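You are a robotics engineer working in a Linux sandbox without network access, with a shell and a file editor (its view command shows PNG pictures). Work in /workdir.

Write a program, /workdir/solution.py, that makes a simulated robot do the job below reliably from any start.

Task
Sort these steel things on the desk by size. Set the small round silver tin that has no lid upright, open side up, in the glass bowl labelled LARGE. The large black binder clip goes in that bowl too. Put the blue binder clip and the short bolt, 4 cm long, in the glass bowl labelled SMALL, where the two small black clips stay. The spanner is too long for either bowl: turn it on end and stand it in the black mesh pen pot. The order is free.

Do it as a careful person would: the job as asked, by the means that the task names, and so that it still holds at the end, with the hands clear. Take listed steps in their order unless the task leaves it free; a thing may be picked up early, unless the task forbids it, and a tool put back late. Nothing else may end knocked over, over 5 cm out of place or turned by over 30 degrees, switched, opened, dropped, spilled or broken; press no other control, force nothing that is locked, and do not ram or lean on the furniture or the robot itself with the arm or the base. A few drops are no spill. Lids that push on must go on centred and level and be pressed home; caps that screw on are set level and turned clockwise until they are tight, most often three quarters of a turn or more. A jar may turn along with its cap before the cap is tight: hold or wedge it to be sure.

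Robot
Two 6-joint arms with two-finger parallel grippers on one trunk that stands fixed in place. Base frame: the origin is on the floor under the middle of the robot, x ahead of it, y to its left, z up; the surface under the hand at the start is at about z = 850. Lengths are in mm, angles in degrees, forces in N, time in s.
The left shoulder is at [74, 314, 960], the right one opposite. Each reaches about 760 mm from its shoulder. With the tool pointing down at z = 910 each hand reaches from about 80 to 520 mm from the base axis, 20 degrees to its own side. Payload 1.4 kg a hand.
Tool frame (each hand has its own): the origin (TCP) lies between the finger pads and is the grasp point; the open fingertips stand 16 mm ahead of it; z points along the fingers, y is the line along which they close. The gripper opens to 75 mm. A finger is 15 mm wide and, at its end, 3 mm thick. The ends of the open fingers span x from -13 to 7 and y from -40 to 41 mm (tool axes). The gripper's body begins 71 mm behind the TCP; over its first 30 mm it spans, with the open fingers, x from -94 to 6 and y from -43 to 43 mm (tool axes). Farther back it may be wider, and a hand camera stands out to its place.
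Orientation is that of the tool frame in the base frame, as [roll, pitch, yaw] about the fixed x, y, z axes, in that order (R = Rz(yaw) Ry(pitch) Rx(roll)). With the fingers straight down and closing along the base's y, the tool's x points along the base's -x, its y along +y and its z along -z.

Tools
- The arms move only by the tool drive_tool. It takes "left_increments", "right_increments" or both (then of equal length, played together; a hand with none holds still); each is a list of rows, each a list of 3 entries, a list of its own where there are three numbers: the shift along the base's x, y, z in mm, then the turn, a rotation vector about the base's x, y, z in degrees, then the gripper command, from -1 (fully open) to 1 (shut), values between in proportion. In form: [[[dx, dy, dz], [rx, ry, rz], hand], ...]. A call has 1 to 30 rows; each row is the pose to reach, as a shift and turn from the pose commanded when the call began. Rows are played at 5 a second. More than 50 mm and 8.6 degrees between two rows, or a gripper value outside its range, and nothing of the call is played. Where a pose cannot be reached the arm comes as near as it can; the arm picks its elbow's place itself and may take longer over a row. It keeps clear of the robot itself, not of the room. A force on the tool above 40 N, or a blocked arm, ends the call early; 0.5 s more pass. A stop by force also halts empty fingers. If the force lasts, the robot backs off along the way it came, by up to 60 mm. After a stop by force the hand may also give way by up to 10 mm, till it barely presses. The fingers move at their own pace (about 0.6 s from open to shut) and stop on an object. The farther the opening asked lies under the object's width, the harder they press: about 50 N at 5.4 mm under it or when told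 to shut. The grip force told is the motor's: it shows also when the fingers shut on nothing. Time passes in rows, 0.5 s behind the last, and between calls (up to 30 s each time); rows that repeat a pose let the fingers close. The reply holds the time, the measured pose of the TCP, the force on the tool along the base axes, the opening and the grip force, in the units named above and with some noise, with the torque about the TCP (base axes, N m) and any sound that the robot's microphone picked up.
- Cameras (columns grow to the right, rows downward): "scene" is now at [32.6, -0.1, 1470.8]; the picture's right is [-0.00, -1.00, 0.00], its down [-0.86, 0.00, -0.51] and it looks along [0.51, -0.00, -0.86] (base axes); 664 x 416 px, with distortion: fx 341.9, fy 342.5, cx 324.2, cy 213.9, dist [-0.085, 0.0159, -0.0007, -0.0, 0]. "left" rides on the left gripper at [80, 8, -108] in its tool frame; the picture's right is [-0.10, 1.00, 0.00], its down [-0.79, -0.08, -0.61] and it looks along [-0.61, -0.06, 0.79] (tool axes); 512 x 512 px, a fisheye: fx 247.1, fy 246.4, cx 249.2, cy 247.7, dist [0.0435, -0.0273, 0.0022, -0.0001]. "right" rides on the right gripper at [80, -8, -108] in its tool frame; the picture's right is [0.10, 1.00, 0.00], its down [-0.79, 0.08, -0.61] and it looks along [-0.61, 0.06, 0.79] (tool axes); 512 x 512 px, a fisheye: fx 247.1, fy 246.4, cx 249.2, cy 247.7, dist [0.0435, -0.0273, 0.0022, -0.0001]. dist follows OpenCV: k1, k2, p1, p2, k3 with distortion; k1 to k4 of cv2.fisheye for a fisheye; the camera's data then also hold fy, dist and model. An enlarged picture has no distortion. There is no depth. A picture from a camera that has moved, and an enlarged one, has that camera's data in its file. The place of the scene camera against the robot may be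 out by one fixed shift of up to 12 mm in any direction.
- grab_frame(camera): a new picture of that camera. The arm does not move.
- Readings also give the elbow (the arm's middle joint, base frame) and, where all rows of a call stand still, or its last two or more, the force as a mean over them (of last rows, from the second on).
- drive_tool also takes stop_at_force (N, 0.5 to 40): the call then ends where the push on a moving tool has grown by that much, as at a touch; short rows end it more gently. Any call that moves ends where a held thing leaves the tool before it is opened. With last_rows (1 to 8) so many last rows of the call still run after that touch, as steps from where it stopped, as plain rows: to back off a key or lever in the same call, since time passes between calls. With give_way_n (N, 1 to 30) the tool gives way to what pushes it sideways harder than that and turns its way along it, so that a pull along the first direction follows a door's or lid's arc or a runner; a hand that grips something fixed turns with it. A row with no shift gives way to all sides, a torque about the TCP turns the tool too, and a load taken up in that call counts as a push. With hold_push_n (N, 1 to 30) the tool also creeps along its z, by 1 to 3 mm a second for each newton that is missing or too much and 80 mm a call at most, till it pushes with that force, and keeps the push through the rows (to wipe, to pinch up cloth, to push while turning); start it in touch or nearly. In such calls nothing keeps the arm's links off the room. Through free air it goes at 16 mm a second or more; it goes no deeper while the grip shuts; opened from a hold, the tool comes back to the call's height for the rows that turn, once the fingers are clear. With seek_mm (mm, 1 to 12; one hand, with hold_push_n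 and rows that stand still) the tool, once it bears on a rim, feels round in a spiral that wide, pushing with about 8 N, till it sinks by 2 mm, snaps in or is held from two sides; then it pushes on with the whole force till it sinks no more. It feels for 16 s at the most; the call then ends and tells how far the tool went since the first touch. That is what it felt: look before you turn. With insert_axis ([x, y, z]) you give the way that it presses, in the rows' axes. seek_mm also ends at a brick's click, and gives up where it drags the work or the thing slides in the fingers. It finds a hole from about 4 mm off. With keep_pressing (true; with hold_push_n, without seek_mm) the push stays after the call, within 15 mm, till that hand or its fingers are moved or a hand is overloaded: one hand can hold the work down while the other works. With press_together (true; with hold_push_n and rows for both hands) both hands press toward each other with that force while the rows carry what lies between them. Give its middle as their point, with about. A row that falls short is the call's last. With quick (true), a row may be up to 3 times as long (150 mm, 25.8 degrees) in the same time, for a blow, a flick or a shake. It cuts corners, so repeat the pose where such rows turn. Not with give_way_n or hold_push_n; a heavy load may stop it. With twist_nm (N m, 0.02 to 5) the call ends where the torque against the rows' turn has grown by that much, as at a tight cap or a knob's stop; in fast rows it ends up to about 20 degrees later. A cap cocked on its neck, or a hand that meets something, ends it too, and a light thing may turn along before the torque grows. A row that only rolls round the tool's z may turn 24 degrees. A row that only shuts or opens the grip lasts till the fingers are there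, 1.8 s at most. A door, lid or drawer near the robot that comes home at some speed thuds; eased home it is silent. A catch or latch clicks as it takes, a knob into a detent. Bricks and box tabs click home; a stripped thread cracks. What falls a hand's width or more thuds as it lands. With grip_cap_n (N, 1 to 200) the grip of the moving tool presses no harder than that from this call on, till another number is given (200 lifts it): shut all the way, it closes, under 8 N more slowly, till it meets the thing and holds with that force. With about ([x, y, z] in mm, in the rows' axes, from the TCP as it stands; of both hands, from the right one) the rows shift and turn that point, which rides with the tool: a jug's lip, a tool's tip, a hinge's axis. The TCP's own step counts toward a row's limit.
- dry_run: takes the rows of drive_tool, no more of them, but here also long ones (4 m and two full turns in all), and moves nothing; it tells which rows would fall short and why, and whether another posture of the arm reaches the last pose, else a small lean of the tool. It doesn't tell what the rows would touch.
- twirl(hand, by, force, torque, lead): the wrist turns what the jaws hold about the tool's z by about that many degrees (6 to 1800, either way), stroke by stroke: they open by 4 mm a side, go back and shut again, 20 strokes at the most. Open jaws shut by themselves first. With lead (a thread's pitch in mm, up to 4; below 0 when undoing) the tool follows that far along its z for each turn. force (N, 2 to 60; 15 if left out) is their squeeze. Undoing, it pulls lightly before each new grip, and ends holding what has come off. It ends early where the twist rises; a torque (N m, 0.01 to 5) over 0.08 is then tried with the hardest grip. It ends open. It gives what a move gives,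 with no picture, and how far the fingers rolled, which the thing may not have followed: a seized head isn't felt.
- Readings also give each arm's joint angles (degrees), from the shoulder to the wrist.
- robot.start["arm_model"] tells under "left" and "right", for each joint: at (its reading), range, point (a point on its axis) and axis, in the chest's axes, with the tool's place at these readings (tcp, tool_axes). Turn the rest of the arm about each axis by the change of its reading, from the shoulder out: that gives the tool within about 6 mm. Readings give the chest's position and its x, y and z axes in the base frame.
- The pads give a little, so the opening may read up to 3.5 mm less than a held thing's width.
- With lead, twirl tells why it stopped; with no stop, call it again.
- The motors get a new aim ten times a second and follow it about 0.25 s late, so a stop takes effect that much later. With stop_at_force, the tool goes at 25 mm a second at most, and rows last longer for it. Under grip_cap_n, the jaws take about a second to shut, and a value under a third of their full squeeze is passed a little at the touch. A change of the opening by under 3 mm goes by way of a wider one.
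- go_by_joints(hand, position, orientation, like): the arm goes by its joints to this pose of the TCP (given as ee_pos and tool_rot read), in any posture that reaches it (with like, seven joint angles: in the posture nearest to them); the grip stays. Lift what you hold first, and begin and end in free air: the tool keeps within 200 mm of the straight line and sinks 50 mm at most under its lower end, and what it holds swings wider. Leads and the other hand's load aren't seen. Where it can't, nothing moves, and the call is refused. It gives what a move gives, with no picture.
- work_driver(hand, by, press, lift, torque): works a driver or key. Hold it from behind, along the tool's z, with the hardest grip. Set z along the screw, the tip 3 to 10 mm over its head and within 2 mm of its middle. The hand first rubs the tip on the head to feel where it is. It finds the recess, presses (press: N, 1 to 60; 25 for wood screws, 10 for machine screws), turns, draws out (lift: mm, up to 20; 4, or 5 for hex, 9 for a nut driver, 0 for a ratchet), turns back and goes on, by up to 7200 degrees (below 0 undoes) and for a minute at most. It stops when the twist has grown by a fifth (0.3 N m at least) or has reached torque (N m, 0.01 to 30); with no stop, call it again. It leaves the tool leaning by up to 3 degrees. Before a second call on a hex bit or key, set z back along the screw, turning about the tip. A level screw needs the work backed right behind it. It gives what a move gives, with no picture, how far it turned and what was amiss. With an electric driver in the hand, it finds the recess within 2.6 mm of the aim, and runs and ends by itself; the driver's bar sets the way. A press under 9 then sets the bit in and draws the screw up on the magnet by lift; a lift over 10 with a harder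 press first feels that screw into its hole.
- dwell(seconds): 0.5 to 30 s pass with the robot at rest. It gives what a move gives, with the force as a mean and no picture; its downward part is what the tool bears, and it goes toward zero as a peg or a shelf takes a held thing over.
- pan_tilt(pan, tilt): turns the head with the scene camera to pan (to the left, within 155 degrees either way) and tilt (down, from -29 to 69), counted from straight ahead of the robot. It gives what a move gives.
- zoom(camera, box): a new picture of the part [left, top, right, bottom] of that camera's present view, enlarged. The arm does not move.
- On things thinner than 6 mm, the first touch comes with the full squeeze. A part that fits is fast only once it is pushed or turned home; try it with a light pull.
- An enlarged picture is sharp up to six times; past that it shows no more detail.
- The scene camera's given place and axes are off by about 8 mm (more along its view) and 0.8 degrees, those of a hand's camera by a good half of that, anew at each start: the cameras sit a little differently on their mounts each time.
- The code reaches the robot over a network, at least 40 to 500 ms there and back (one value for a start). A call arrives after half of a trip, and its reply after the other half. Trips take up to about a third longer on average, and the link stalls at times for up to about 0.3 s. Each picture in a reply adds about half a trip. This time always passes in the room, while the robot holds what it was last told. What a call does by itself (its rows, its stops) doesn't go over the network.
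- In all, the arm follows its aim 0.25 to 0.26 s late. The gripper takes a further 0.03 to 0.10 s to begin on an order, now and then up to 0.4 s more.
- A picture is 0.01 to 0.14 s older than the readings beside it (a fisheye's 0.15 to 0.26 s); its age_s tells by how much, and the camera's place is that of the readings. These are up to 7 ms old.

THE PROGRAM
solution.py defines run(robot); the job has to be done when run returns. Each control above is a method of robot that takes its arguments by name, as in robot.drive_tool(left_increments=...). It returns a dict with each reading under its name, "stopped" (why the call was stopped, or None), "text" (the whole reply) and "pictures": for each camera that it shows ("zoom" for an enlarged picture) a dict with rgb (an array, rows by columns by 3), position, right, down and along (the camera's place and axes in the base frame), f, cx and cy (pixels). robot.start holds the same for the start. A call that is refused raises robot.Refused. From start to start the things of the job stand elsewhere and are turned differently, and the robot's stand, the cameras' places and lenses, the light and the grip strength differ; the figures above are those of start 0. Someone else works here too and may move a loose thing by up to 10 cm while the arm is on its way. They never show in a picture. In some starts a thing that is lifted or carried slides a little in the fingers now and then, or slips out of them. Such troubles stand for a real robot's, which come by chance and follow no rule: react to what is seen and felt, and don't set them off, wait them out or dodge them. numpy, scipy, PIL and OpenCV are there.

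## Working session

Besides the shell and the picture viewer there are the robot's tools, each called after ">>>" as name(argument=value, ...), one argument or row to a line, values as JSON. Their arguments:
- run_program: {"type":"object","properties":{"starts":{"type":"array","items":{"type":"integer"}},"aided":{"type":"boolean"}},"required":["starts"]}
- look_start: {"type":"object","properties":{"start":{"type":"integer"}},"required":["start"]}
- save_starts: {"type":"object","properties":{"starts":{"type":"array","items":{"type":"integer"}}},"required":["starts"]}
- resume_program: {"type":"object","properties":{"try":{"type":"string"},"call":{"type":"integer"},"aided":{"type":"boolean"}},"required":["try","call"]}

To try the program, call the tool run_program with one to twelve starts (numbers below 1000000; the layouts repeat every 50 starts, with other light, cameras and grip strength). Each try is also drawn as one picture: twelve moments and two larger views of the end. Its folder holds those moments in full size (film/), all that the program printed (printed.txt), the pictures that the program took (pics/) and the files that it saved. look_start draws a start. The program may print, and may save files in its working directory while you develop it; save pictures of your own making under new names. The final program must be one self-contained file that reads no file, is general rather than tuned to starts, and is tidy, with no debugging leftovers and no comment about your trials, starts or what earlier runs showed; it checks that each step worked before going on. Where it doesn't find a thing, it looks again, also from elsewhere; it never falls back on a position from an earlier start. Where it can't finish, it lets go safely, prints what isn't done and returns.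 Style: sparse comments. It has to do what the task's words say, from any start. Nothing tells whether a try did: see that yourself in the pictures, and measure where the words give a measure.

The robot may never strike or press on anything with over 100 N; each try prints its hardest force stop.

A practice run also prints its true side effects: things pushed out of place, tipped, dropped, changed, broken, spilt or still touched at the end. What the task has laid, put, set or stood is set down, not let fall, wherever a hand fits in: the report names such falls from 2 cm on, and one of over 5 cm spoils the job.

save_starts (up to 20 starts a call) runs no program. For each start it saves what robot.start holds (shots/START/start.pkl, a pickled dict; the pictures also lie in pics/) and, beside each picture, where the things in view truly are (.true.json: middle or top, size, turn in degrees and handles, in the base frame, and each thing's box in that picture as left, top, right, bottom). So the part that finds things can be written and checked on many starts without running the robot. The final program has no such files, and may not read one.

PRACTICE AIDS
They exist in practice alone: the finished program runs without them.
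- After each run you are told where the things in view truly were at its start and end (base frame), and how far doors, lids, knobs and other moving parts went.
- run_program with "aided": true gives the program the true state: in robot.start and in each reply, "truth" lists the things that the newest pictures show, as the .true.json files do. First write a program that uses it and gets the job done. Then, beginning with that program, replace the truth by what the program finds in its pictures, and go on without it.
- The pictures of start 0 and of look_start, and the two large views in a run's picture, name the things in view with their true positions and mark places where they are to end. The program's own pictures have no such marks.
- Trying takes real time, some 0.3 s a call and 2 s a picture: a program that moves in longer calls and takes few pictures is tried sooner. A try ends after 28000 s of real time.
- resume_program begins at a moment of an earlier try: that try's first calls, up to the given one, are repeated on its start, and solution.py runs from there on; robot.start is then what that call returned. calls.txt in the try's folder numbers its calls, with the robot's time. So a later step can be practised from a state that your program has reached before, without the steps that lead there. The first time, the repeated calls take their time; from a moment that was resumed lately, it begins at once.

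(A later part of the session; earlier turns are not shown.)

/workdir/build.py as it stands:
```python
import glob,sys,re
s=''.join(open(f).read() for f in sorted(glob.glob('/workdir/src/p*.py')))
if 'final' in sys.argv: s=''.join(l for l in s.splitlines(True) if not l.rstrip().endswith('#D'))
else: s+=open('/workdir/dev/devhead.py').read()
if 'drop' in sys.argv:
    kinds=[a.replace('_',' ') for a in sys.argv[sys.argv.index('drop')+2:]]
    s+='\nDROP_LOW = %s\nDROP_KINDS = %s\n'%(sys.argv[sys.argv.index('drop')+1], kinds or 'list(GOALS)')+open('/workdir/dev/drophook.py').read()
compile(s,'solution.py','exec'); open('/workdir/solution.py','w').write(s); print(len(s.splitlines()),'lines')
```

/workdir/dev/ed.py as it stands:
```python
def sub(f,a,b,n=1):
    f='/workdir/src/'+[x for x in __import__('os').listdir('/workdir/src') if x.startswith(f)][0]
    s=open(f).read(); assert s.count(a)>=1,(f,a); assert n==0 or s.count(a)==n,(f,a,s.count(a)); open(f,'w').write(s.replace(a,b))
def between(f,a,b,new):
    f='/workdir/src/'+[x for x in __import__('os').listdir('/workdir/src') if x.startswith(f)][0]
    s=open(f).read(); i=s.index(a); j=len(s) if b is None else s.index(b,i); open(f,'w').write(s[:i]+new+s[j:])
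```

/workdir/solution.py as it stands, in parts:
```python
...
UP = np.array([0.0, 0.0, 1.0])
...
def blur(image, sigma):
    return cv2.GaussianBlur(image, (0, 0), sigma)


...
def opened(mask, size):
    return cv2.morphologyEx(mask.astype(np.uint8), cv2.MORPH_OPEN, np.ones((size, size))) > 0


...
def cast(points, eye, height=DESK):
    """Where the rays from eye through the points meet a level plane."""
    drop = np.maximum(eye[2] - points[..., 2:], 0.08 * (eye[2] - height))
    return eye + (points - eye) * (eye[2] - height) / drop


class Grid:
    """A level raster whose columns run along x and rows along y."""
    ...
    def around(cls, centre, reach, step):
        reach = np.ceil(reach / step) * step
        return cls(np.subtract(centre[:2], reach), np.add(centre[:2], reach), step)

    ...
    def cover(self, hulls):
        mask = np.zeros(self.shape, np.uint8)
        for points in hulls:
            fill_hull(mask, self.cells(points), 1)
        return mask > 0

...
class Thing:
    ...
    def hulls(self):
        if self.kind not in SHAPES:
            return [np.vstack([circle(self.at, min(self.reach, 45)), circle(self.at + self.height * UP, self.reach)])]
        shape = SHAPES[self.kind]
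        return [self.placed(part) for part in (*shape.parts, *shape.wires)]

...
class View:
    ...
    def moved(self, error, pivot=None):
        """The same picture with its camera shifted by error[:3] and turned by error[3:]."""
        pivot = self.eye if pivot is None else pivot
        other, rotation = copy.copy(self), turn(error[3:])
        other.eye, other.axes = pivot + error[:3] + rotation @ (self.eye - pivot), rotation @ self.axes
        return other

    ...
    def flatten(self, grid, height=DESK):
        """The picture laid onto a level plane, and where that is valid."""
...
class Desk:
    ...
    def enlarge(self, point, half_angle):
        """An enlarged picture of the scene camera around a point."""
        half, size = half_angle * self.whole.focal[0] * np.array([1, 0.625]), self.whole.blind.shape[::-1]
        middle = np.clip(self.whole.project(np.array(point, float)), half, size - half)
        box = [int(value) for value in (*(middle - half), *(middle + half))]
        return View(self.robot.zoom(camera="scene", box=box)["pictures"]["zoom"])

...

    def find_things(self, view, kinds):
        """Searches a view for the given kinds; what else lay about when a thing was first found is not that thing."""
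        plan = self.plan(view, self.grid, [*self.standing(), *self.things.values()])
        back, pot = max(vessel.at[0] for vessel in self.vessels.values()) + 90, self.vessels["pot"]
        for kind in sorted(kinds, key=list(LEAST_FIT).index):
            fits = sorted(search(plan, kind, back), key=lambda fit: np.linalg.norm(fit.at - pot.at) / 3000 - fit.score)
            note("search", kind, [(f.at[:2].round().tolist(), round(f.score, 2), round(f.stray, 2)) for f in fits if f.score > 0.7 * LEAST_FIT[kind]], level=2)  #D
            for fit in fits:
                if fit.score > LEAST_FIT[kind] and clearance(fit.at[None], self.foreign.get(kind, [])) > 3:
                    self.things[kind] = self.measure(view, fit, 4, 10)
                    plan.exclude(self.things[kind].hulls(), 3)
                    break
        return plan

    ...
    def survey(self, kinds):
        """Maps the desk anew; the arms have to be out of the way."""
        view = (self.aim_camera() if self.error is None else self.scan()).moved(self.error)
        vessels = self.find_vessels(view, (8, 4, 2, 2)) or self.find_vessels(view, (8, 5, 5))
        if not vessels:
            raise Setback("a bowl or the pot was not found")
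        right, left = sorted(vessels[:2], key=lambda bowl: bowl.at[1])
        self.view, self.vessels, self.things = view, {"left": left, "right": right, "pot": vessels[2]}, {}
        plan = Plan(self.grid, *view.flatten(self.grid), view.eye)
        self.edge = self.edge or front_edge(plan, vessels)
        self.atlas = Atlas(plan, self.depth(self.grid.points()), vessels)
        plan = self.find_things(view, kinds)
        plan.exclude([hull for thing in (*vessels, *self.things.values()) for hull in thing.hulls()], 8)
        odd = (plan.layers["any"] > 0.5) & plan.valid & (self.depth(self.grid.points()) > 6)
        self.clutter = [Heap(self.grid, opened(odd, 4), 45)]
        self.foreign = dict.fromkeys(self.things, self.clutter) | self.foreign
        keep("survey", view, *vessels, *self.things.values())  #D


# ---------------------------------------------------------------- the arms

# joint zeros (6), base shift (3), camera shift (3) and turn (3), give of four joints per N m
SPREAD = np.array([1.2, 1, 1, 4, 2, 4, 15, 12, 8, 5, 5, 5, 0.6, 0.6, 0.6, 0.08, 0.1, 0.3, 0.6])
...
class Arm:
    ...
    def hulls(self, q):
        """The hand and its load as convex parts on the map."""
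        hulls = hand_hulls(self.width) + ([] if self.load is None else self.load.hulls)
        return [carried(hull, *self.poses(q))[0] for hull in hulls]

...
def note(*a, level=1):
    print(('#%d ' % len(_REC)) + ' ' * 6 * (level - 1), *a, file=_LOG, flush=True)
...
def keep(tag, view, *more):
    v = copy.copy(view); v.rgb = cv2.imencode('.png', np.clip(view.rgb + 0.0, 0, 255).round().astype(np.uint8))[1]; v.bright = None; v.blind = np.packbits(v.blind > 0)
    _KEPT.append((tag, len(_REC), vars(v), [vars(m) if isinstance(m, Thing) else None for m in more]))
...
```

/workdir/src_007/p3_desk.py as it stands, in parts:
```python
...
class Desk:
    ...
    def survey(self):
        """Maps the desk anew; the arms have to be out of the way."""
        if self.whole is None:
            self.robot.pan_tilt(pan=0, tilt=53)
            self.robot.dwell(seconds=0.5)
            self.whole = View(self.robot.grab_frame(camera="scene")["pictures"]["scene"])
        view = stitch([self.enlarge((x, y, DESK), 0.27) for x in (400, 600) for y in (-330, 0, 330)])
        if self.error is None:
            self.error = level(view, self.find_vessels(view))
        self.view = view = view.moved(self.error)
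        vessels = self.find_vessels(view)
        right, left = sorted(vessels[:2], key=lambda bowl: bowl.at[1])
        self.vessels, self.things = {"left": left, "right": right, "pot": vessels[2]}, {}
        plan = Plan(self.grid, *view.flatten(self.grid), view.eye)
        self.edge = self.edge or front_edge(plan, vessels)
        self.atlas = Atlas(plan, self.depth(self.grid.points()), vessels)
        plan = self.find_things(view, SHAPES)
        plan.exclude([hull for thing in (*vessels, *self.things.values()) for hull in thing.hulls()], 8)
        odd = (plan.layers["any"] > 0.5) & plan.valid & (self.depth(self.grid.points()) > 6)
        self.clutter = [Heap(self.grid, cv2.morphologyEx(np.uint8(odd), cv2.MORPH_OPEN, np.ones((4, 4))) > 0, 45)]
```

View /workdir/v/a.png

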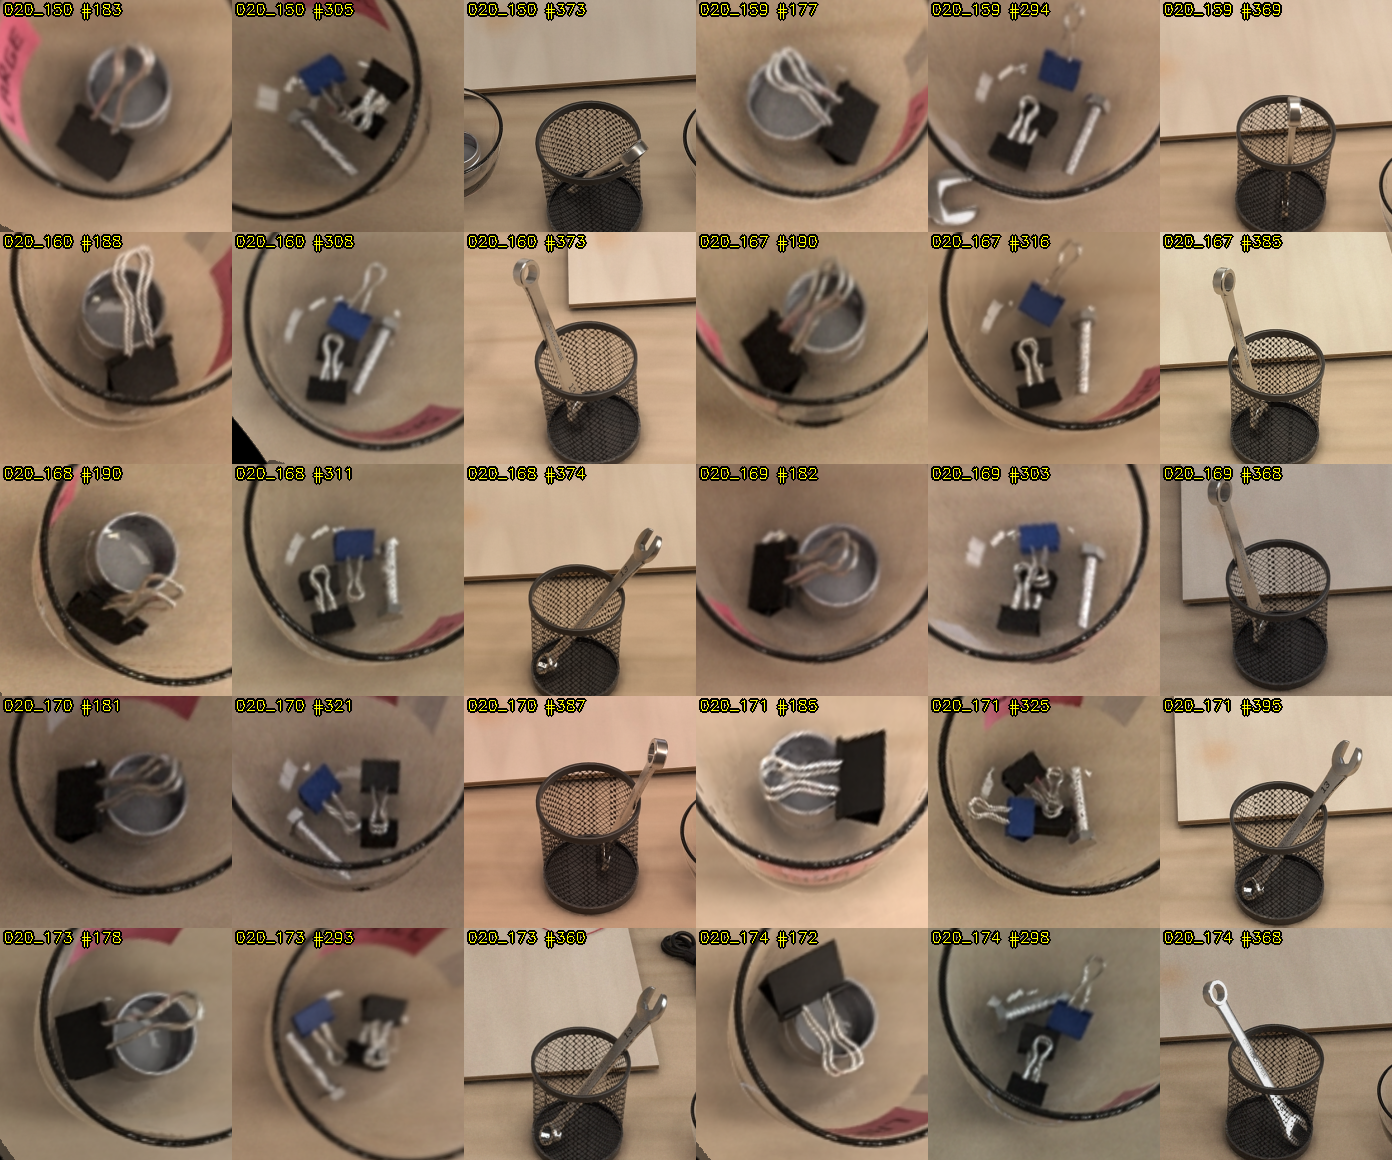

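```bash
cd /workdir; cat dev/devhead.py | head -90; grep -n "filled\|pot_change\|desk.view\|self.view" src/*.py | cut -c1-170
```

```text
# ---- development only
import pickle, time, traceback, os
_LOG = open('dev.txt', 'w'); _KEPT = []; _REC = []; _T0 = time.process_time()
np.set_printoptions(linewidth=200, suppress=True, precision=1)
def note(*a, level=1):
    print(('#%d ' % len(_REC)) + ' ' * 6 * (level - 1), *a, file=_LOG, flush=True)
def describe(m):
    a = Rotation.from_matrix(m.R @ DOWNWARD).as_euler('ZXY', degrees=True)
    return 'c%.0f ypr(%.0f %.0f %.0f) o%.0f' % (m.cost, a[0], -a[2], a[1], m.opening) + (' gap%.0f' % m.gap if hasattr(m, 'gap') else '') + (' ' + str(np.array(m.info)) if hasattr(m, 'info') else '')
def keep(tag, view, *more):
    v = copy.copy(view); v.rgb = cv2.imencode('.png', np.clip(view.rgb + 0.0, 0, 255).round().astype(np.uint8))[1]; v.bright = None; v.blind = np.packbits(v.blind > 0)
    _KEPT.append((tag, len(_REC), vars(v), [vars(m) if isinstance(m, Thing) else None for m in more]))
def truth_check(job):
    note('survey', {k: v.at[:2].round().tolist() for k, v in job.desk.vessels.items()}, {k: (v.at[:2].round().tolist(), round(float(v.yaw)), round(v.score, 2)) for k, v in job.desk.things.items()})
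class Recorder:
    def __init__(s, robot):
        s.r = robot; s.start = robot.start; s.Refused = robot.Refused
        import builtins
        def pr(*a, **k):
            builtins.print(*a, **k)
            if 'file' not in k: builtins.print('#%d !!' % len(_REC), *a, file=_LOG, flush=True)
        globals()['print'] = pr
    def __getattr__(s, name):
        def call(**k):
            try: r = getattr(s.r, name)(**k)
            except s.Refused as e:
                _REC.append((name, k, str(e))); raise
            c = {a: b for a, b in r.items() if a != 'pictures'}
            c['pictures'] = {a: {**p, 'rgb': cv2.imencode('.png', p['rgb'])[1]} for a, p in r.get('pictures', {}).items()}
            _REC.append((name, k, c)); return r
        return call
    def finish(s):
        note('cpu', round(time.process_time() - _T0), 'clock', [r[2].get('clock') for r in _REC if isinstance(r[2], dict) and 'clock' in r[2]][-1])
        pickle.dump((s.start, _REC, _KEPT), open('rec.pkl', 'wb'))
_run = run
def run(robot):
    try: _run(robot)
    except Exception:
        note(traceback.format_exc()); pickle.dump((robot.start, _REC, _KEPT), open('rec.pkl', 'wb')); raise
src/p1_geom.py:298:            "filled pot": ([0, 58], [172, 172])}
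src/p3_desk.py:64:        self.edge = self.whole = self.view = self.atlas = None
src/p3_desk.py:65:        self.filled = False
src/p3_desk.py:69:        return [*self.vessels.values(), *([Thing("filled pot", self.vessels["pot"].at)] if self.filled else [])]
src/p3_desk.py:113:    def pot_change(self):
src/p3_desk.py:115:        room = Thing("filled pot", self.vessels["pot"].at)
src/p3_desk.py:118:        (now, seen), (before, known) = view.flatten(grid), self.view.flatten(grid)
src/p3_desk.py:162:        self.view, self.vessels, self.things = view, {"left": left, "right": right, "pot": vessels[2]}, {}
src/p4_arm.py:367:            q = self.viewpoint(target, height, yaw + np.array([-12, 0, 12]), 0 if self.sightings else 28)
src/p5_plan.py:184:    hiding = R[:, :, 2] @ unit((pot.at - arm.desk.view.eye) * [1, 1, 0])
src/p6_job.py:45:        self.desk.filled &= "spanner" not in self.desk.things
src/p6_job.py:101:            sign = self.desk.pot_change() if self.desk.filled else 0
src/p6_job.py:261:            desk.filled = True
```

```bash
cd /workdir; python3 - <<'E'
import sys; sys.path.insert(0,'dev')
from ed import *
between('p3','    def pot_change(self):','    def find_things(self','''    def view_pot(self):
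        return self.enlarge(self.vessels["pot"].at + 110 * UP, 0.2).moved(self.error)

    def pot_change(self):
        """The area in and over the pot that looks different from when it was empty."""
        room, view = Thing("filled pot", self.vessels["pot"].at), self.view_pot()
        grid = Grid.around(cast(room.at + 110 * UP, view.eye), 170, 1.0)
        (now, seen), (before, known) = view.flatten(grid), self.empty_pot.flatten(grid)
        change = np.log((now + 20) / (before + 20))
        change = blur(np.abs(change - np.median(change[seen & known], 0)).mean(2), 1.5)
        keep("pot", view, room); keep("emptypot", self.empty_pot)  #D
        within = grid.cover(cast(hull, view.eye) for hull in room.hulls())
        return opened((change > 0.2) & seen & known & within, 4).sum()

''')
sub('p3','self.edge = self.whole = self.view = self.atlas = None','self.edge = self.whole = self.atlas = self.empty_pot = None')
sub('p3','self.view, self.vessels, self.things = view, {"left": left, "right": right, "pot": vessels[2]}, {}','self.vessels, self.things = {"left": left, "right": right, "pot": vessels[2]}, {}')
sub('p3','''        self.foreign = dict.fromkeys(self.things, self.clutter) | self.foreign
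''','''        self.foreign = dict.fromkeys(self.things, self.clutter) | self.foreign
        self.filled &= "spanner" not in self.things
        if self.empty_pot is not None and not self.filled:  #D
            note("  empty", self.pot_change())  #D
        if not self.filled:
            self.empty_pot = self.view_pot()
''')
sub('p6','''        self.desk.filled &= "spanner" not in self.desk.things
''','')
sub('p5','arm.desk.view.eye','arm.desk.whole.eye')
E
python3 build.py; sed -n '/def pot_change/,/def find_things/p' solution.py | head -20
```

```text
1915 lines
    def pot_change(self):
        """The area in and over the pot that looks different from when it was empty."""
        room, view = Thing("filled pot", self.vessels["pot"].at), self.view_pot()
        grid = Grid.around(cast(room.at + 110 * UP, view.eye), 170, 1.0)
        (now, seen), (before, known) = view.flatten(grid), self.empty_pot.flatten(grid)
        change = np.log((now + 20) / (before + 20))
        change = blur(np.abs(change - np.median(change[seen & known], 0)).mean(2), 1.5)
        keep("pot", view, room); keep("emptypot", self.empty_pot)  #D
        within = grid.cover(cast(hull, view.eye) for hull in room.hulls())
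        return opened((change > 0.2) & seen & known & within, 4).sum()

    def find_things(self, view, kinds):
```

>>> run_program(
  starts=[200,201,202,204,205,206,207,211],
)

```text
start 200: the program ran to its end; ended at 506 s after 375 calls; force stops 0; side effects: none; picture: runs/021_start200/film.png
truly, at the start (base frame, mm): silver disc tin middle [476.0, 340.0, 859.0], turned -1.0 degrees; LARGE bowl top [548.0, 189.0, 856.0], turned -7.0 degrees; large binder clip middle [389.0, 251.0, 857.0], turned 139.0 degrees; glass bowl middle [548.0, 189.0, 878.0], turned -7.0 degrees; blue binder clip middle [440.0, -184.0, 854.0], turned 117.0 degrees; glass bowl middle [541.0, -74.0, 878.0], turned -109.0 degrees; small bolt middle [370.0, -88.0, 856.0], turned -162.0 degrees; spanner middle [371.0, 133.0, 854.0], turned 92.0 degrees; pen pot middle [503.0, 60.0, 899.0], turned 6.0 degrees; blue binder clip lever middle [425.0, -191.0, 855.0], turned to -0.0 degrees (shut 0.0, open 160.0); blue binder clip lever middle [425.0, -191.0, 852.0], turned to -0.0 degrees (shut 0.0, open 160.0); blue binder clip jaw middle [440.0, -184.0, 856.0], turned to -0.0 degrees (shut 0.0, open 38.0); small binder clip jaw middle [555.0, -94.0, 867.0], turned to -0.0 degrees (shut 0.0, open 38.0); small binder clip jaw middle [538.0, -78.0, 862.0], turned to -0.0 degrees (shut 0.0, open 38.0); small binder clip middle [538.0, -78.0, 860.0], turned -128.0 degrees; foam screen wiper middle [680.0, -420.0, 865.0]
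truly, at the end (base frame, mm): silver disc tin middle [560.0, 189.0, 865.0], turned -30.0 degrees; LARGE bowl top [548.0, 189.0, 856.0], turned -8.0 degrees; glass bowl middle [548.0, 189.0, 878.0], turned -8.0 degrees; blue binder clip middle [559.0, -56.0, 861.0], turned 134.0 degrees; glass bowl middle [541.0, -73.0, 878.0], turned -109.0 degrees; small bolt middle [526.0, -59.0, 861.0], turned -131.0 degrees; spanner middle [490.0, 47.0, 926.0], turned 35.0 degrees; pen pot middle [503.0, 60.0, 899.0], turned 6.0 degrees; pick-up magnet middle [640.0, 470.0, 872.0], turned -90.0 degrees; usb stick middle [650.0, -500.0, 854.0], turned -65.0 degrees; kitchen scale tare button middle [664.0, 545.0, 869.0], slid to -0.0 (shut 0.0, open 2.0); large binder clip jaw middle [529.0, 183.0, 871.0], turned to -0.0 degrees (shut 0.0, open 38.0); large binder clip lever middle [550.0, 190.0, 888.0], turned to -0.0 degrees (shut 0.0, open 160.0); foam screen wiper middle [680.0, -420.0, 865.0]; large binder clip lever middle [553.0, 191.0, 884.0], turned to 0.0 degrees (shut 0.0, open 160.0)
truly, parts that move: blue binder clip lever turns from 0 (shut) to 160 (open) degrees: -0 at the start, -0 to -0 on the way, -0 at the end; blue binder clip lever turns from 0 (shut) to 160 (open) degrees: -0 at the start, -0 to -0 on the way, -0 at the end; blue binder clip jaw turns from 0 (shut) to 38 (open) degrees: -0 at the start, -0 to -0 on the way, -0 at the end; small binder clip jaw turns from 0 (shut) to 38 (open) degrees: -0 at the start, -0 to -0 on the way, -0 at the end; small binder clip jaw turns from 0 (shut) to 38 (open) degrees: -0 at the start, -0 to -0 on the way, -0 at the end; large binder clip jaw turns from 0 (shut) to 38 (open) degrees: -0 at the start, -0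 to -0 on the way, -0 at the end; large binder clip lever turns from 0 (shut) to 160 (open) degrees: -0 at the start, -0 to -0 on the way, -0 at the end; large binder clip lever turns from 0 (shut) to 160 (open) degrees: -0 at the start, -0 to -0 on the way, -0 at the end

start 201: the program ran to its end; ended at 615 s after 381 calls; force stops 0; side effects: none; picture: runs/021_start201/film.png
truly, at the start (base frame, mm): silver disc tin middle [507.0, 287.0, 859.0], turned -125.0 degrees; LARGE bowl top [549.0, 126.0, 856.0], turned 74.0 degrees; large binder clip middle [454.0, 84.0, 857.0], turned 56.0 degrees; glass bowl middle [549.0, 126.0, 878.0], turned 74.0 degrees; glass bowl middle [540.0, -270.0, 878.0], turned 1.0 degrees; small bolt middle [507.0, -129.0, 856.0], turned 110.0 degrees; spanner middle [382.0, 20.0, 854.0], turned -110.0 degrees; pen pot middle [570.0, -10.0, 899.0], turned -80.0 degrees; blue binder clip lever middle [443.0, -293.0, 855.0], turned to -0.0 degrees (shut 0.0, open 160.0); blue binder clip jaw middle [459.0, -289.0, 856.0], turned to -0.0 degrees (shut 0.0, open 38.0); small binder clip jaw middle [553.0, -250.0, 867.0], turned to -0.0 degrees (shut 0.0, open 38.0); pick-up magnet middle [640.0, 420.0, 872.0], turned -90.0 degrees; foam screen wiper middle [680.0, -470.0, 865.0]; usb stick middle [650.0, -550.0, 854.0], turned -65.0 degrees; cell tester spring contact middle [636.0, 755.0, 869.0], slid to -0.0 (shut 0.0, open 1.0); large binder clip jaw middle [453.0, 84.0, 860.0], turned to -0.0 degrees (shut 0.0, open 38.0)
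truly, at the end (base frame, mm): silver disc tin middle [558.0, 119.0, 865.0], turned -76.0 degrees; LARGE bowl top [549.0, 126.0, 856.0], turned 74.0 degrees; large binder clip middle [566.0, 145.0, 876.0], turned 141.0 degrees; glass bowl middle [549.0, 126.0, 878.0], turned 74.0 degrees; glass bowl middle [540.0, -269.0, 878.0], turned 1.0 degrees; spanner middle [586.0, -19.0, 927.0], turned -26.0 degrees; pen pot middle [570.0, -10.0, 899.0], turned -80.0 degrees; pick-up magnet middle [640.0, 420.0, 872.0], turned -90.0 degrees; usb stick middle [650.0, -550.0, 854.0], turned -65.0 degrees; small binder clip jaw middle [553.0, -248.0, 867.0], turned to -0.0 degrees (shut 0.0, open 38.0); foam screen wiper middle [680.0, -470.0, 865.0]
truly, parts that move: blue binder clip lever turns from 0 (shut) to 160 (open) degrees: -0 at the start, -0 to -0 on the way, -0 at the end; blue binder clip jaw turns from 0 (shut) to 38 (open) degrees: -0 at the start, -0 to -0 on the way, -0 at the end; small binder clip jaw turns from 0 (shut) to 38 (open) degrees: -0 at the start, -0 to -0 on the way, -0 at the end; cell tester spring contact slides from 0 (shut) to 1 (open) mm: -0 at the start, -0 to -0 on the way, -0 at the end; large binder clip jaw turns from 0 (shut) to 38 (open) degrees: -0 at the start, -0 to -0 on the way, -0 at the end; large binder clip lever turns from 0 (shut) to 160 (open) degrees: -0 at the start, -0 to -0 on the way, -0 at the end; blue binder clip lever turns from 0 (shut) to 160 (open) degrees: -0 at the start, -0 to -0 on the way, -0 at the end; blue binder clip lever turns from 0 (shut) to 160 (open) degrees: -0 at the start, -0 to -0 on the way, -0 at the end

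start 202: the program ran to its end; ended at 535 s after 376 calls; force stops 0; side effects: none; picture: runs/021_start202/film.png
truly, at the start (base frame, mm): silver disc tin middle [428.0, 299.0, 859.0], turned -14.0 degrees; LARGE bowl top [613.0, 110.0, 856.0], turned 6.0 degrees; large binder clip middle [560.0, 236.0, 857.0], turned -79.0 degrees; glass bowl middle [613.0, 110.0, 878.0], turned 6.0 degrees; blue binder clip middle [420.0, -159.0, 854.0], turned -34.0 degrees; glass bowl middle [530.0, -229.0, 878.0], turned 76.0 degrees; small bolt middle [431.0, -260.0, 856.0], turned -173.0 degrees; spanner middle [486.0, 3.0, 854.0], turned 114.0 degrees; pen pot middle [613.0, -45.0, 899.0], turned 12.0 degrees; blue binder clip jaw middle [420.0, -159.0, 856.0], turned to -0.0 degrees (shut 0.0, open 38.0); small binder clip jaw middle [532.0, -224.0, 862.0], turned to -0.0 degrees (shut 0.0, open 38.0); blue binder clip lever middle [430.0, -145.0, 855.0], turned to -0.0 degrees (shut 0.0, open 160.0); blue binder clip lever middle [429.0, -145.0, 852.0], turned to -0.0 degrees (shut 0.0, open 160.0); large binder clip jaw middle [561.0, 236.0, 860.0], turned to -0.0 degrees (shut 0.0, open 38.0); large binder clip lever middle [588.0, 241.0, 857.0], turned to -0.0 degrees (shut 0.0, open 160.0); large binder clip lever middle [587.0, 241.0, 852.0], turned to -0.0 degrees (shut 0.0, open 160.0)
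truly, at the end (base frame, mm): silver disc tin middle [623.0, 102.0, 865.0], turned -123.0 degrees; LARGE bowl top [614.0, 109.0, 856.0], turned 6.0 degrees; large binder clip middle [595.0, 113.0, 867.0], turned -118.0 degrees; glass bowl middle [614.0, 109.0, 878.0], turned 6.0 degrees; glass bowl middle [528.0, -232.0, 878.0], turned 80.0 degrees; small bolt middle [513.0, -241.0, 861.0], turned 130.0 degrees; spanner middle [627.0, -35.0, 926.0], turned -153.0 degrees; pen pot middle [613.0, -45.0, 899.0], turned 12.0 degrees; blue binder clip jaw middle [537.0, -240.0, 864.0], turned to -0.0 degrees (shut 0.0, open 38.0); small binder clip jaw middle [529.0, -228.0, 862.0], turned to -0.0 degrees (shut 0.0, open 38.0)
truly, parts that move: blue binder clip jaw turns from 0 (shut) to 38 (open) degrees: -0 at the start, -0 to -0 on the way, -0 at the end; small binder clip jaw turns from 0 (shut) to 38 (open) degrees: -0 at the start, -0 to -0 on the way, -0 at the end; blue binder clip lever turns from 0 (shut) to 160 (open) degrees: -0 at the start, -0 to -0 on the way, -0 at the end; blue binder clip lever turns from 0 (shut) to 160 (open) degrees: -0 at the start, -0 to -0 on the way, -0 at the end; large binder clip jaw turns from 0 (shut) to 38 (open) degrees: -0 at the start, -0 to -0 on the way, -0 at the end; large binder clip lever turns from 0 (shut) to 160 (open) degrees: -0 at the start, -0 to -0 on the way, -0 at the end; large binder clip lever turns from 0 (shut) to 160 (open) degrees: -0 at the start, -0 to -0 on the way, 0 at the end; large binder clip lever turns from 0 (shut) to 160 (open) degrees: -0 at the start, -0 to -0 on the way, -0 at the end

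start 204: the program ran to its end; ended at 592 s after 381 calls; force stops 0; side effects: large binder clip was let fall 3 cm into its place; picture: runs/021_start204/film.png
truly, at the start (base frame, mm): silver disc tin middle [481.0, 268.0, 859.0], turned -160.0 degrees; LARGE bowl top [650.0, 170.0, 856.0], turned -90.0 degrees; large binder clip middle [564.0, 190.0, 857.0], turned -117.0 degrees; glass bowl middle [650.0, 170.0, 878.0], turned -90.0 degrees; blue binder clip middle [501.0, -128.0, 854.0], turned 2.0 degrees; glass bowl middle [660.0, -234.0, 878.0], turned 179.0 degrees; small bolt middle [463.0, -77.0, 856.0], turned 67.0 degrees; spanner middle [520.0, 20.0, 854.0], turned -90.0 degrees; pen pot middle [634.0, 23.0, 899.0], turned 44.0 degrees; blue binder clip jaw middle [501.0, -128.0, 856.0], turned to -0.0 degrees (shut 0.0, open 38.0); blue binder clip lever middle [500.0, -111.0, 855.0], turned to -0.0 degrees (shut 0.0, open 160.0); foam screen wiper middle [780.0, -470.0, 865.0]; usb stick middle [750.0, -550.0, 854.0], turned -65.0 degrees; large binder clip jaw middle [565.0, 189.0, 860.0], turned to -0.0 degrees (shut 0.0, open 38.0); pick-up magnet middle [740.0, 420.0, 872.0], turned -90.0 degrees
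truly, at the end (base frame, mm): silver disc tin middle [714.0, 230.0, 865.0], turned -164.0 degrees; glass bowl middle [704.0, 223.0, 878.0], turned -97.0 degrees; glass bowl middle [662.0, -234.0, 878.0], turned 179.0 degrees; spanner middle [622.0, 9.0, 927.0], turned 40.0 degrees; pen pot middle [634.0, 23.0, 899.0], turned 44.0 degrees
truly, parts that move: blue binder clip jaw turns from 0 (shut) to 38 (open) degrees: -0 at the start, -0 to -0 on the way, -0 at the end; blue binder clip lever turns from 0 (shut) to 160 (open) degrees: -0 at the start, -0 to -0 on the way, -0 at the end; large binder clip jaw turns from 0 (shut) to 38 (open) degrees: -0 at the start, -0 to -0 on the way, -0 at the end; large binder clip lever turns from 0 (shut) to 160 (open) degrees: -0 at the start, -0 to -0 on the way, -0 at the end; large binder clip lever turns from 0 (shut) to 160 (open) degrees: -0 at the start, -0 to -0 on the way, -0 at the end; blue binder clip lever turns from 0 (shut) to 160 (open) degrees: -0 at the start, -0 to -0 on the way, -0 at the end; blue binder clip lever turns from 0 (shut) to 160 (open) degrees: -0 at the start, -0 to -0 on the way, -0 at the end; kitchen scale tare button slides from 0 (shut) to 2 (open) mm: -0 at the start, -0 to -0 on the way, -0 at the end
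Looking again: the rim of a bowl is not where it was.

start 205: the program ran to its end; ended at 555 s after 400 calls; force stops 0; side effects: none; picture: runs/021_start205/film.png
truly, at the start (base frame, mm): silver disc tin middle [459.0, 295.0, 859.0], turned 178.0 degrees; LARGE bowl top [534.0, 82.0, 856.0], turned -86.0 degrees; large binder clip middle [423.0, 163.0, 857.0], turned -135.0 degrees; glass bowl middle [534.0, 82.0, 878.0], turned -86.0 degrees; blue binder clip middle [476.0, -283.0, 854.0], turned 21.0 degrees; glass bowl middle [524.0, -163.0, 878.0], turned -125.0 degrees; small bolt middle [396.0, -222.0, 856.0], turned -79.0 degrees; spanner middle [398.0, -6.0, 854.0], turned -98.0 degrees; pen pot middle [560.0, -30.0, 899.0], turned -90.0 degrees; blue binder clip jaw middle [476.0, -282.0, 856.0], turned to -0.0 degrees (shut 0.0, open 38.0); blue binder clip lever middle [470.0, -267.0, 855.0], turned to -0.0 degrees (shut 0.0, open 160.0); blue binder clip lever middle [470.0, -267.0, 852.0], turned to -0.0 degrees (shut 0.0, open 160.0); small binder clip jaw middle [532.0, -186.0, 867.0], turned to -0.0 degrees (shut 0.0, open 38.0); small binder clip jaw middle [520.0, -166.0, 862.0], turned to -0.0 degrees (shut 0.0, open 38.0); kitchen scale tare button middle [664.0, 445.0, 869.0], slid to -0.0 (shut 0.0, open 2.0); pick-up magnet middle [640.0, 370.0, 872.0], turned -90.0 degrees
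truly, at the end (base frame, mm): silver disc tin middle [543.0, 73.0, 865.0], turned 91.0 degrees; LARGE bowl top [534.0, 82.0, 856.0], turned -86.0 degrees; large binder clip middle [533.0, 102.0, 867.0], turned -172.0 degrees; glass bowl middle [534.0, 82.0, 878.0], turned -86.0 degrees; blue binder clip middle [534.0, -155.0, 861.0], turned -56.0 degrees; glass bowl middle [526.0, -162.0, 878.0], turned -126.0 degrees; small bolt middle [513.0, -146.0, 860.0], turned -137.0 degrees; spanner middle [548.0, -5.0, 940.0], turned -31.0 degrees; pen pot middle [560.0, -30.0, 899.0], turned -90.0 degrees; usb stick middle [650.0, -600.0, 854.0], turned -65.0 degrees; pick-up magnet middle [640.0, 370.0, 872.0], turned -90.0 degrees; kitchen scale tare button middle [664.0, 445.0, 869.0], slid to -0.0 (shut 0.0, open 2.0); foam screen wiper middle [680.0, -520.0, 865.0]; small binder clip jaw middle [536.0, -186.0, 866.0], turned to -0.0 degrees (shut 0.0, open 38.0); small binder clip middle [536.0, -186.0, 864.0], turned 23.0 degrees; small binder clip lever middle [532.0, -179.0, 860.0], turned to -0.0 degrees (shut 0.0, open 160.0)
truly, parts that move: blue binder clip jaw turns from 0 (shut) to 38 (open) degrees: -0 at the start, -0 to -0 on the way, -0 at the end; blue binder clip lever turns from 0 (shut) to 160 (open) degrees: -0 at the start, -0 to -0 on the way, -0 at the end; blue binder clip lever turns from 0 (shut) to 160 (open) degrees: -0 at the start, -0 to -0 on the way, -0 at the end; small binder clip jaw turns from 0 (shut) to 38 (open) degrees: -0 at the start, -0 to -0 on the way, -0 at the end; small binder clip jaw turns from 0 (shut) to 38 (open) degrees: -0 at the start, -0 to -0 on the way, -0 at the end; kitchen scale tare button slides from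 0 (shut) to 2 (open) mm: -0 at the start, -0 to -0 on the way, -0 at the end; large binder clip jaw turns from 0 (shut) to 38 (open) degrees: -0 at the start, -0 to -0 on the way, -0 at the end; large binder clip lever turns from 0 (shut) to 160 (open) degrees: -0 at the start, -0 to -0 on the way, -0 at the end
Looking again: the rim of a bowl is not where it was.

start 206: the program ran to its end; ended at 481 s after 375 calls; force stops 0; side effects: none; picture: runs/021_start206/film.png
truly, at the start (base frame, mm): silver disc tin middle [463.0, 220.0, 859.0], turned -18.0 degrees; LARGE bowl top [570.0, 112.0, 856.0], turned 84.0 degrees; large binder clip middle [532.0, 7.0, 857.0], turned -170.0 degrees; glass bowl middle [570.0, 112.0, 878.0], turned 84.0 degrees; blue binder clip middle [433.0, -297.0, 854.0], turned -121.0 degrees; glass bowl middle [581.0, -201.0, 878.0], turned 62.0 degrees; small bolt middle [476.0, -151.0, 856.0], turned 29.0 degrees; spanner middle [442.0, 21.0, 854.0], turned 117.0 degrees; pen pot middle [622.0, -29.0, 899.0], turned 78.0 degrees; blue binder clip jaw middle [433.0, -297.0, 856.0], turned to -0.0 degrees (shut 0.0, open 38.0); blue binder clip lever middle [447.0, -306.0, 855.0], turned to -0.0 degrees (shut 0.0, open 160.0); blue binder clip lever middle [447.0, -306.0, 852.0], turned to -0.0 degrees (shut 0.0, open 160.0); pick-up magnet middle [690.0, 370.0, 872.0], turned -90.0 degrees; large binder clip lever middle [537.0, -21.0, 857.0], turned to -0.0 degrees (shut 0.0, open 160.0); large binder clip lever middle [537.0, -21.0, 852.0], turned to -0.0 degrees (shut 0.0, open 160.0); large binder clip jaw middle [532.0, 6.0, 860.0], turned to -0.0 degrees (shut 0.0, open 38.0)
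truly, at the end (base frame, mm): silver disc tin middle [581.0, 104.0, 865.0], turned -28.0 degrees; LARGE bowl top [571.0, 111.0, 856.0], turned 84.0 degrees; large binder clip middle [558.0, 125.0, 867.0], turned -150.0 degrees; glass bowl middle [571.0, 111.0, 878.0], turned 84.0 degrees; glass bowl middle [582.0, -202.0, 878.0], turned 63.0 degrees; spanner middle [641.0, -5.0, 938.0], turned -131.0 degrees; pen pot middle [622.0, -29.0, 899.0], turned 78.0 degrees; usb stick middle [700.0, -600.0, 854.0], turned -65.0 degrees
truly, parts that move: blue binder clip jaw turns from 0 (shut) to 38 (open) degrees: -0 at the start, -0 to -0 on the way, -0 at the end; blue binder clip lever turns from 0 (shut) to 160 (open) degrees: -0 at the start, -0 to -0 on the way, -0 at the end; blue binder clip lever turns from 0 (shut) to 160 (open) degrees: -0 at the start, -0 to -0 on the way, -0 at the end; large binder clip lever turns from 0 (shut) to 160 (open) degrees: -0 at the start, -0 to -0 on the way, -0 at the end; large binder clip lever turns from 0 (shut) to 160 (open) degrees: -0 at the start, -0 to -0 on the way, -0 at the end; large binder clip jaw turns from 0 (shut) to 38 (open) degrees: -0 at the start, -0 to -0 on the way, -0 at the end; small binder clip lever turns from 0 (shut) to 160 (open) degrees: -0 at the start, -0 to -0 on the way, -0 at the end; small binder clip lever turns from 0 (shut) to 160 (open) degrees: -0 at the start, -0 to -0 on the way, -0 at the end

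start 207: the program ran to its end; ended at 537 s after 380 calls; force stops 0; side effects: none; picture: runs/021_start207/film.png
truly, at the start (base frame, mm): silver disc tin middle [448.0, 458.0, 859.0], turned 94.0 degrees; LARGE bowl top [570.0, 242.0, 856.0], turned -1.0 degrees; large binder clip middle [370.0, 229.0, 857.0], turned -85.0 degrees; glass bowl middle [570.0, 242.0, 878.0], turned -1.0 degrees; blue binder clip middle [442.0, -310.0, 854.0], turned -25.0 degrees; glass bowl middle [519.0, -60.0, 878.0], turned 157.0 degrees; small bolt middle [413.0, -23.0, 856.0], turned -17.0 degrees; spanner middle [385.0, 101.0, 854.0], turned -96.0 degrees; pen pot middle [495.0, 102.0, 899.0], turned -17.0 degrees; blue binder clip jaw middle [443.0, -309.0, 856.0], turned to -0.0 degrees (shut 0.0, open 38.0); blue binder clip lever middle [450.0, -294.0, 855.0], turned to -0.0 degrees (shut 0.0, open 160.0); blue binder clip lever middle [450.0, -294.0, 852.0], turned to -0.0 degrees (shut 0.0, open 160.0); foam screen wiper middle [680.0, -420.0, 865.0]; usb stick middle [650.0, -500.0, 854.0], turned -65.0 degrees; large binder clip jaw middle [371.0, 229.0, 860.0], turned to -0.0 degrees (shut 0.0, open 38.0); large binder clip lever middle [398.0, 231.0, 857.0], turned to -0.0 degrees (shut 0.0, open 160.0)
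truly, at the end (base frame, mm): silver disc tin middle [582.0, 242.0, 865.0], turned 162.0 degrees; LARGE bowl top [570.0, 242.0, 856.0], turned -1.0 degrees; glass bowl middle [570.0, 242.0, 878.0], turned -1.0 degrees; glass bowl middle [527.0, -57.0, 878.0], turned 158.0 degrees; small bolt middle [527.0, -64.0, 862.0], turned 162.0 degrees; spanner middle [483.0, 90.0, 926.0], turned 48.0 degrees; pen pot middle [495.0, 102.0, 899.0], turned -17.0 degrees; pick-up magnet middle [640.0, 470.0, 872.0], turned -90.0 degrees; large binder clip jaw middle [551.0, 242.0, 871.0], turned to -0.0 degrees (shut 0.0, open 38.0); usb stick middle [650.0, -500.0, 854.0], turned -65.0 degrees; large binder clip lever middle [572.0, 242.0, 888.0], turned to -0.0 degrees (shut 0.0, open 160.0); kitchen scale tare button middle [664.0, 545.0, 869.0], slid to -0.0 (shut 0.0, open 2.0); large binder clip lever middle [575.0, 242.0, 884.0], turned to 0.0 degrees (shut 0.0, open 160.0); foam screen wiper middle [680.0, -420.0, 865.0]
truly, parts that move: blue binder clip jaw turns from 0 (shut) to 38 (open) degrees: -0 at the start, -0 to -0 on the way, -0 at the end; blue binder clip lever turns from 0 (shut) to 160 (open) degrees: -0 at the start, -0 to -0 on the way, -0 at the end; blue binder clip lever turns from 0 (shut) to 160 (open) degrees: -0 at the start, -0 to -0 on the way, -0 at the end; large binder clip jaw turns from 0 (shut) to 38 (open) degrees: -0 at the start, -0 to -0 on the way, -0 at the end; large binder clip lever turns from 0 (shut) to 160 (open) degrees: -0 at the start, -0 to -0 on the way, -0 at the end; large binder clip lever turns from 0 (shut) to 160 (open) degrees: -0 at the start, -0 to -0 on the way, -0 at the end; large binder clip lever turns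 from 0 (shut) to 160 (open) degrees: -0 at the start, -0 to -0 on the way, -0 at the end; small binder clip jaw turns from 0 (shut) to 38 (open) degrees: -0 at the start, -0 to -0 on the way, -0 at the end

start 211: the program ran to its end; ended at 494 s after 377 calls; force stops 0; side effects: none; picture: runs/021_start211/film.png
truly, at the start (base frame, mm): silver disc tin middle [528.0, 247.0, 859.0], turned 15.0 degrees; LARGE bowl top [577.0, 115.0, 856.0], turned 117.0 degrees; large binder clip middle [427.0, 240.0, 857.0], turned -67.0 degrees; glass bowl middle [577.0, 115.0, 878.0], turned 117.0 degrees; glass bowl middle [538.0, -176.0, 878.0], turned 71.0 degrees; small bolt middle [518.0, -78.0, 856.0], turned 171.0 degrees; spanner middle [455.0, 38.0, 854.0], turned 93.0 degrees; pen pot middle [600.0, -17.0, 899.0], turned -102.0 degrees; large binder clip jaw middle [428.0, 240.0, 860.0], turned to -0.0 degrees (shut 0.0, open 38.0); large binder clip lever middle [453.0, 251.0, 857.0], turned to -0.0 degrees (shut 0.0, open 160.0); large binder clip lever middle [453.0, 251.0, 852.0], turned to -0.0 degrees (shut 0.0, open 160.0); blue binder clip jaw middle [609.0, -270.0, 856.0], turned to -0.0 degrees (shut 0.0, open 38.0); pick-up magnet middle [690.0, 370.0, 872.0], turned -90.0 degrees; kitchen scale tare button middle [714.0, 445.0, 869.0], slid to -0.0 (shut 0.0, open 2.0); foam screen wiper middle [730.0, -520.0, 865.0]; usb stick middle [700.0, -600.0, 854.0], turned -65.0 degrees
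truly, at the end (base frame, mm): silver disc tin middle [587.0, 109.0, 865.0], turned -23.0 degrees; LARGE bowl top [577.0, 115.0, 856.0], turned 118.0 degrees; glass bowl middle [577.0, 115.0, 878.0], turned 118.0 degrees; blue binder clip middle [556.0, -184.0, 862.0], turned 76.0 degrees; glass bowl middle [538.0, -177.0, 878.0], turned 70.0 degrees; small bolt middle [529.0, -195.0, 861.0], turned 151.0 degrees; spanner middle [605.0, -47.0, 938.0], turned 83.0 degrees; pen pot middle [600.0, -17.0, 899.0], turned -102.0 degrees; blue binder clip lever middle [541.0, -181.0, 869.0], turned to -0.0 degrees (shut 0.0, open 160.0); usb stick middle [700.0, -600.0, 854.0], turned -65.0 degrees
truly, parts that move: large binder clip jaw turns from 0 (shut) to 38 (open) degrees: -0 at the start, -0 to -0 on the way, -0 at the end; large binder clip lever turns from 0 (shut) to 160 (open) degrees: -0 at the start, -0 to -0 on the way, -0 at the end; large binder clip lever turns from 0 (shut) to 160 (open) degrees: -0 at the start, -0 to -0 on the way, -0 at the end; blue binder clip jaw turns from 0 (shut) to 38 (open) degrees: -0 at the start, -0 to -0 on the way, -0 at the end; kitchen scale tare button slides from 0 (shut) to 2 (open) mm: -0 at the start, -0 to -0 on the way, -0 at the end; small binder clip lever turns from 0 (shut) to 160 (open) degrees: -0 at the start, -0 to -0 on the way, -0 at the end; small binder clip lever turns from 0 (shut) to 160 (open) degrees: -0 at the start, -0 to -0 on the way, -0 at the end; small binder clip jaw turns from 0 (shut) to 38 (open) degrees: -0 at the start, -0 to -0 on the way, -0 at the end
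```

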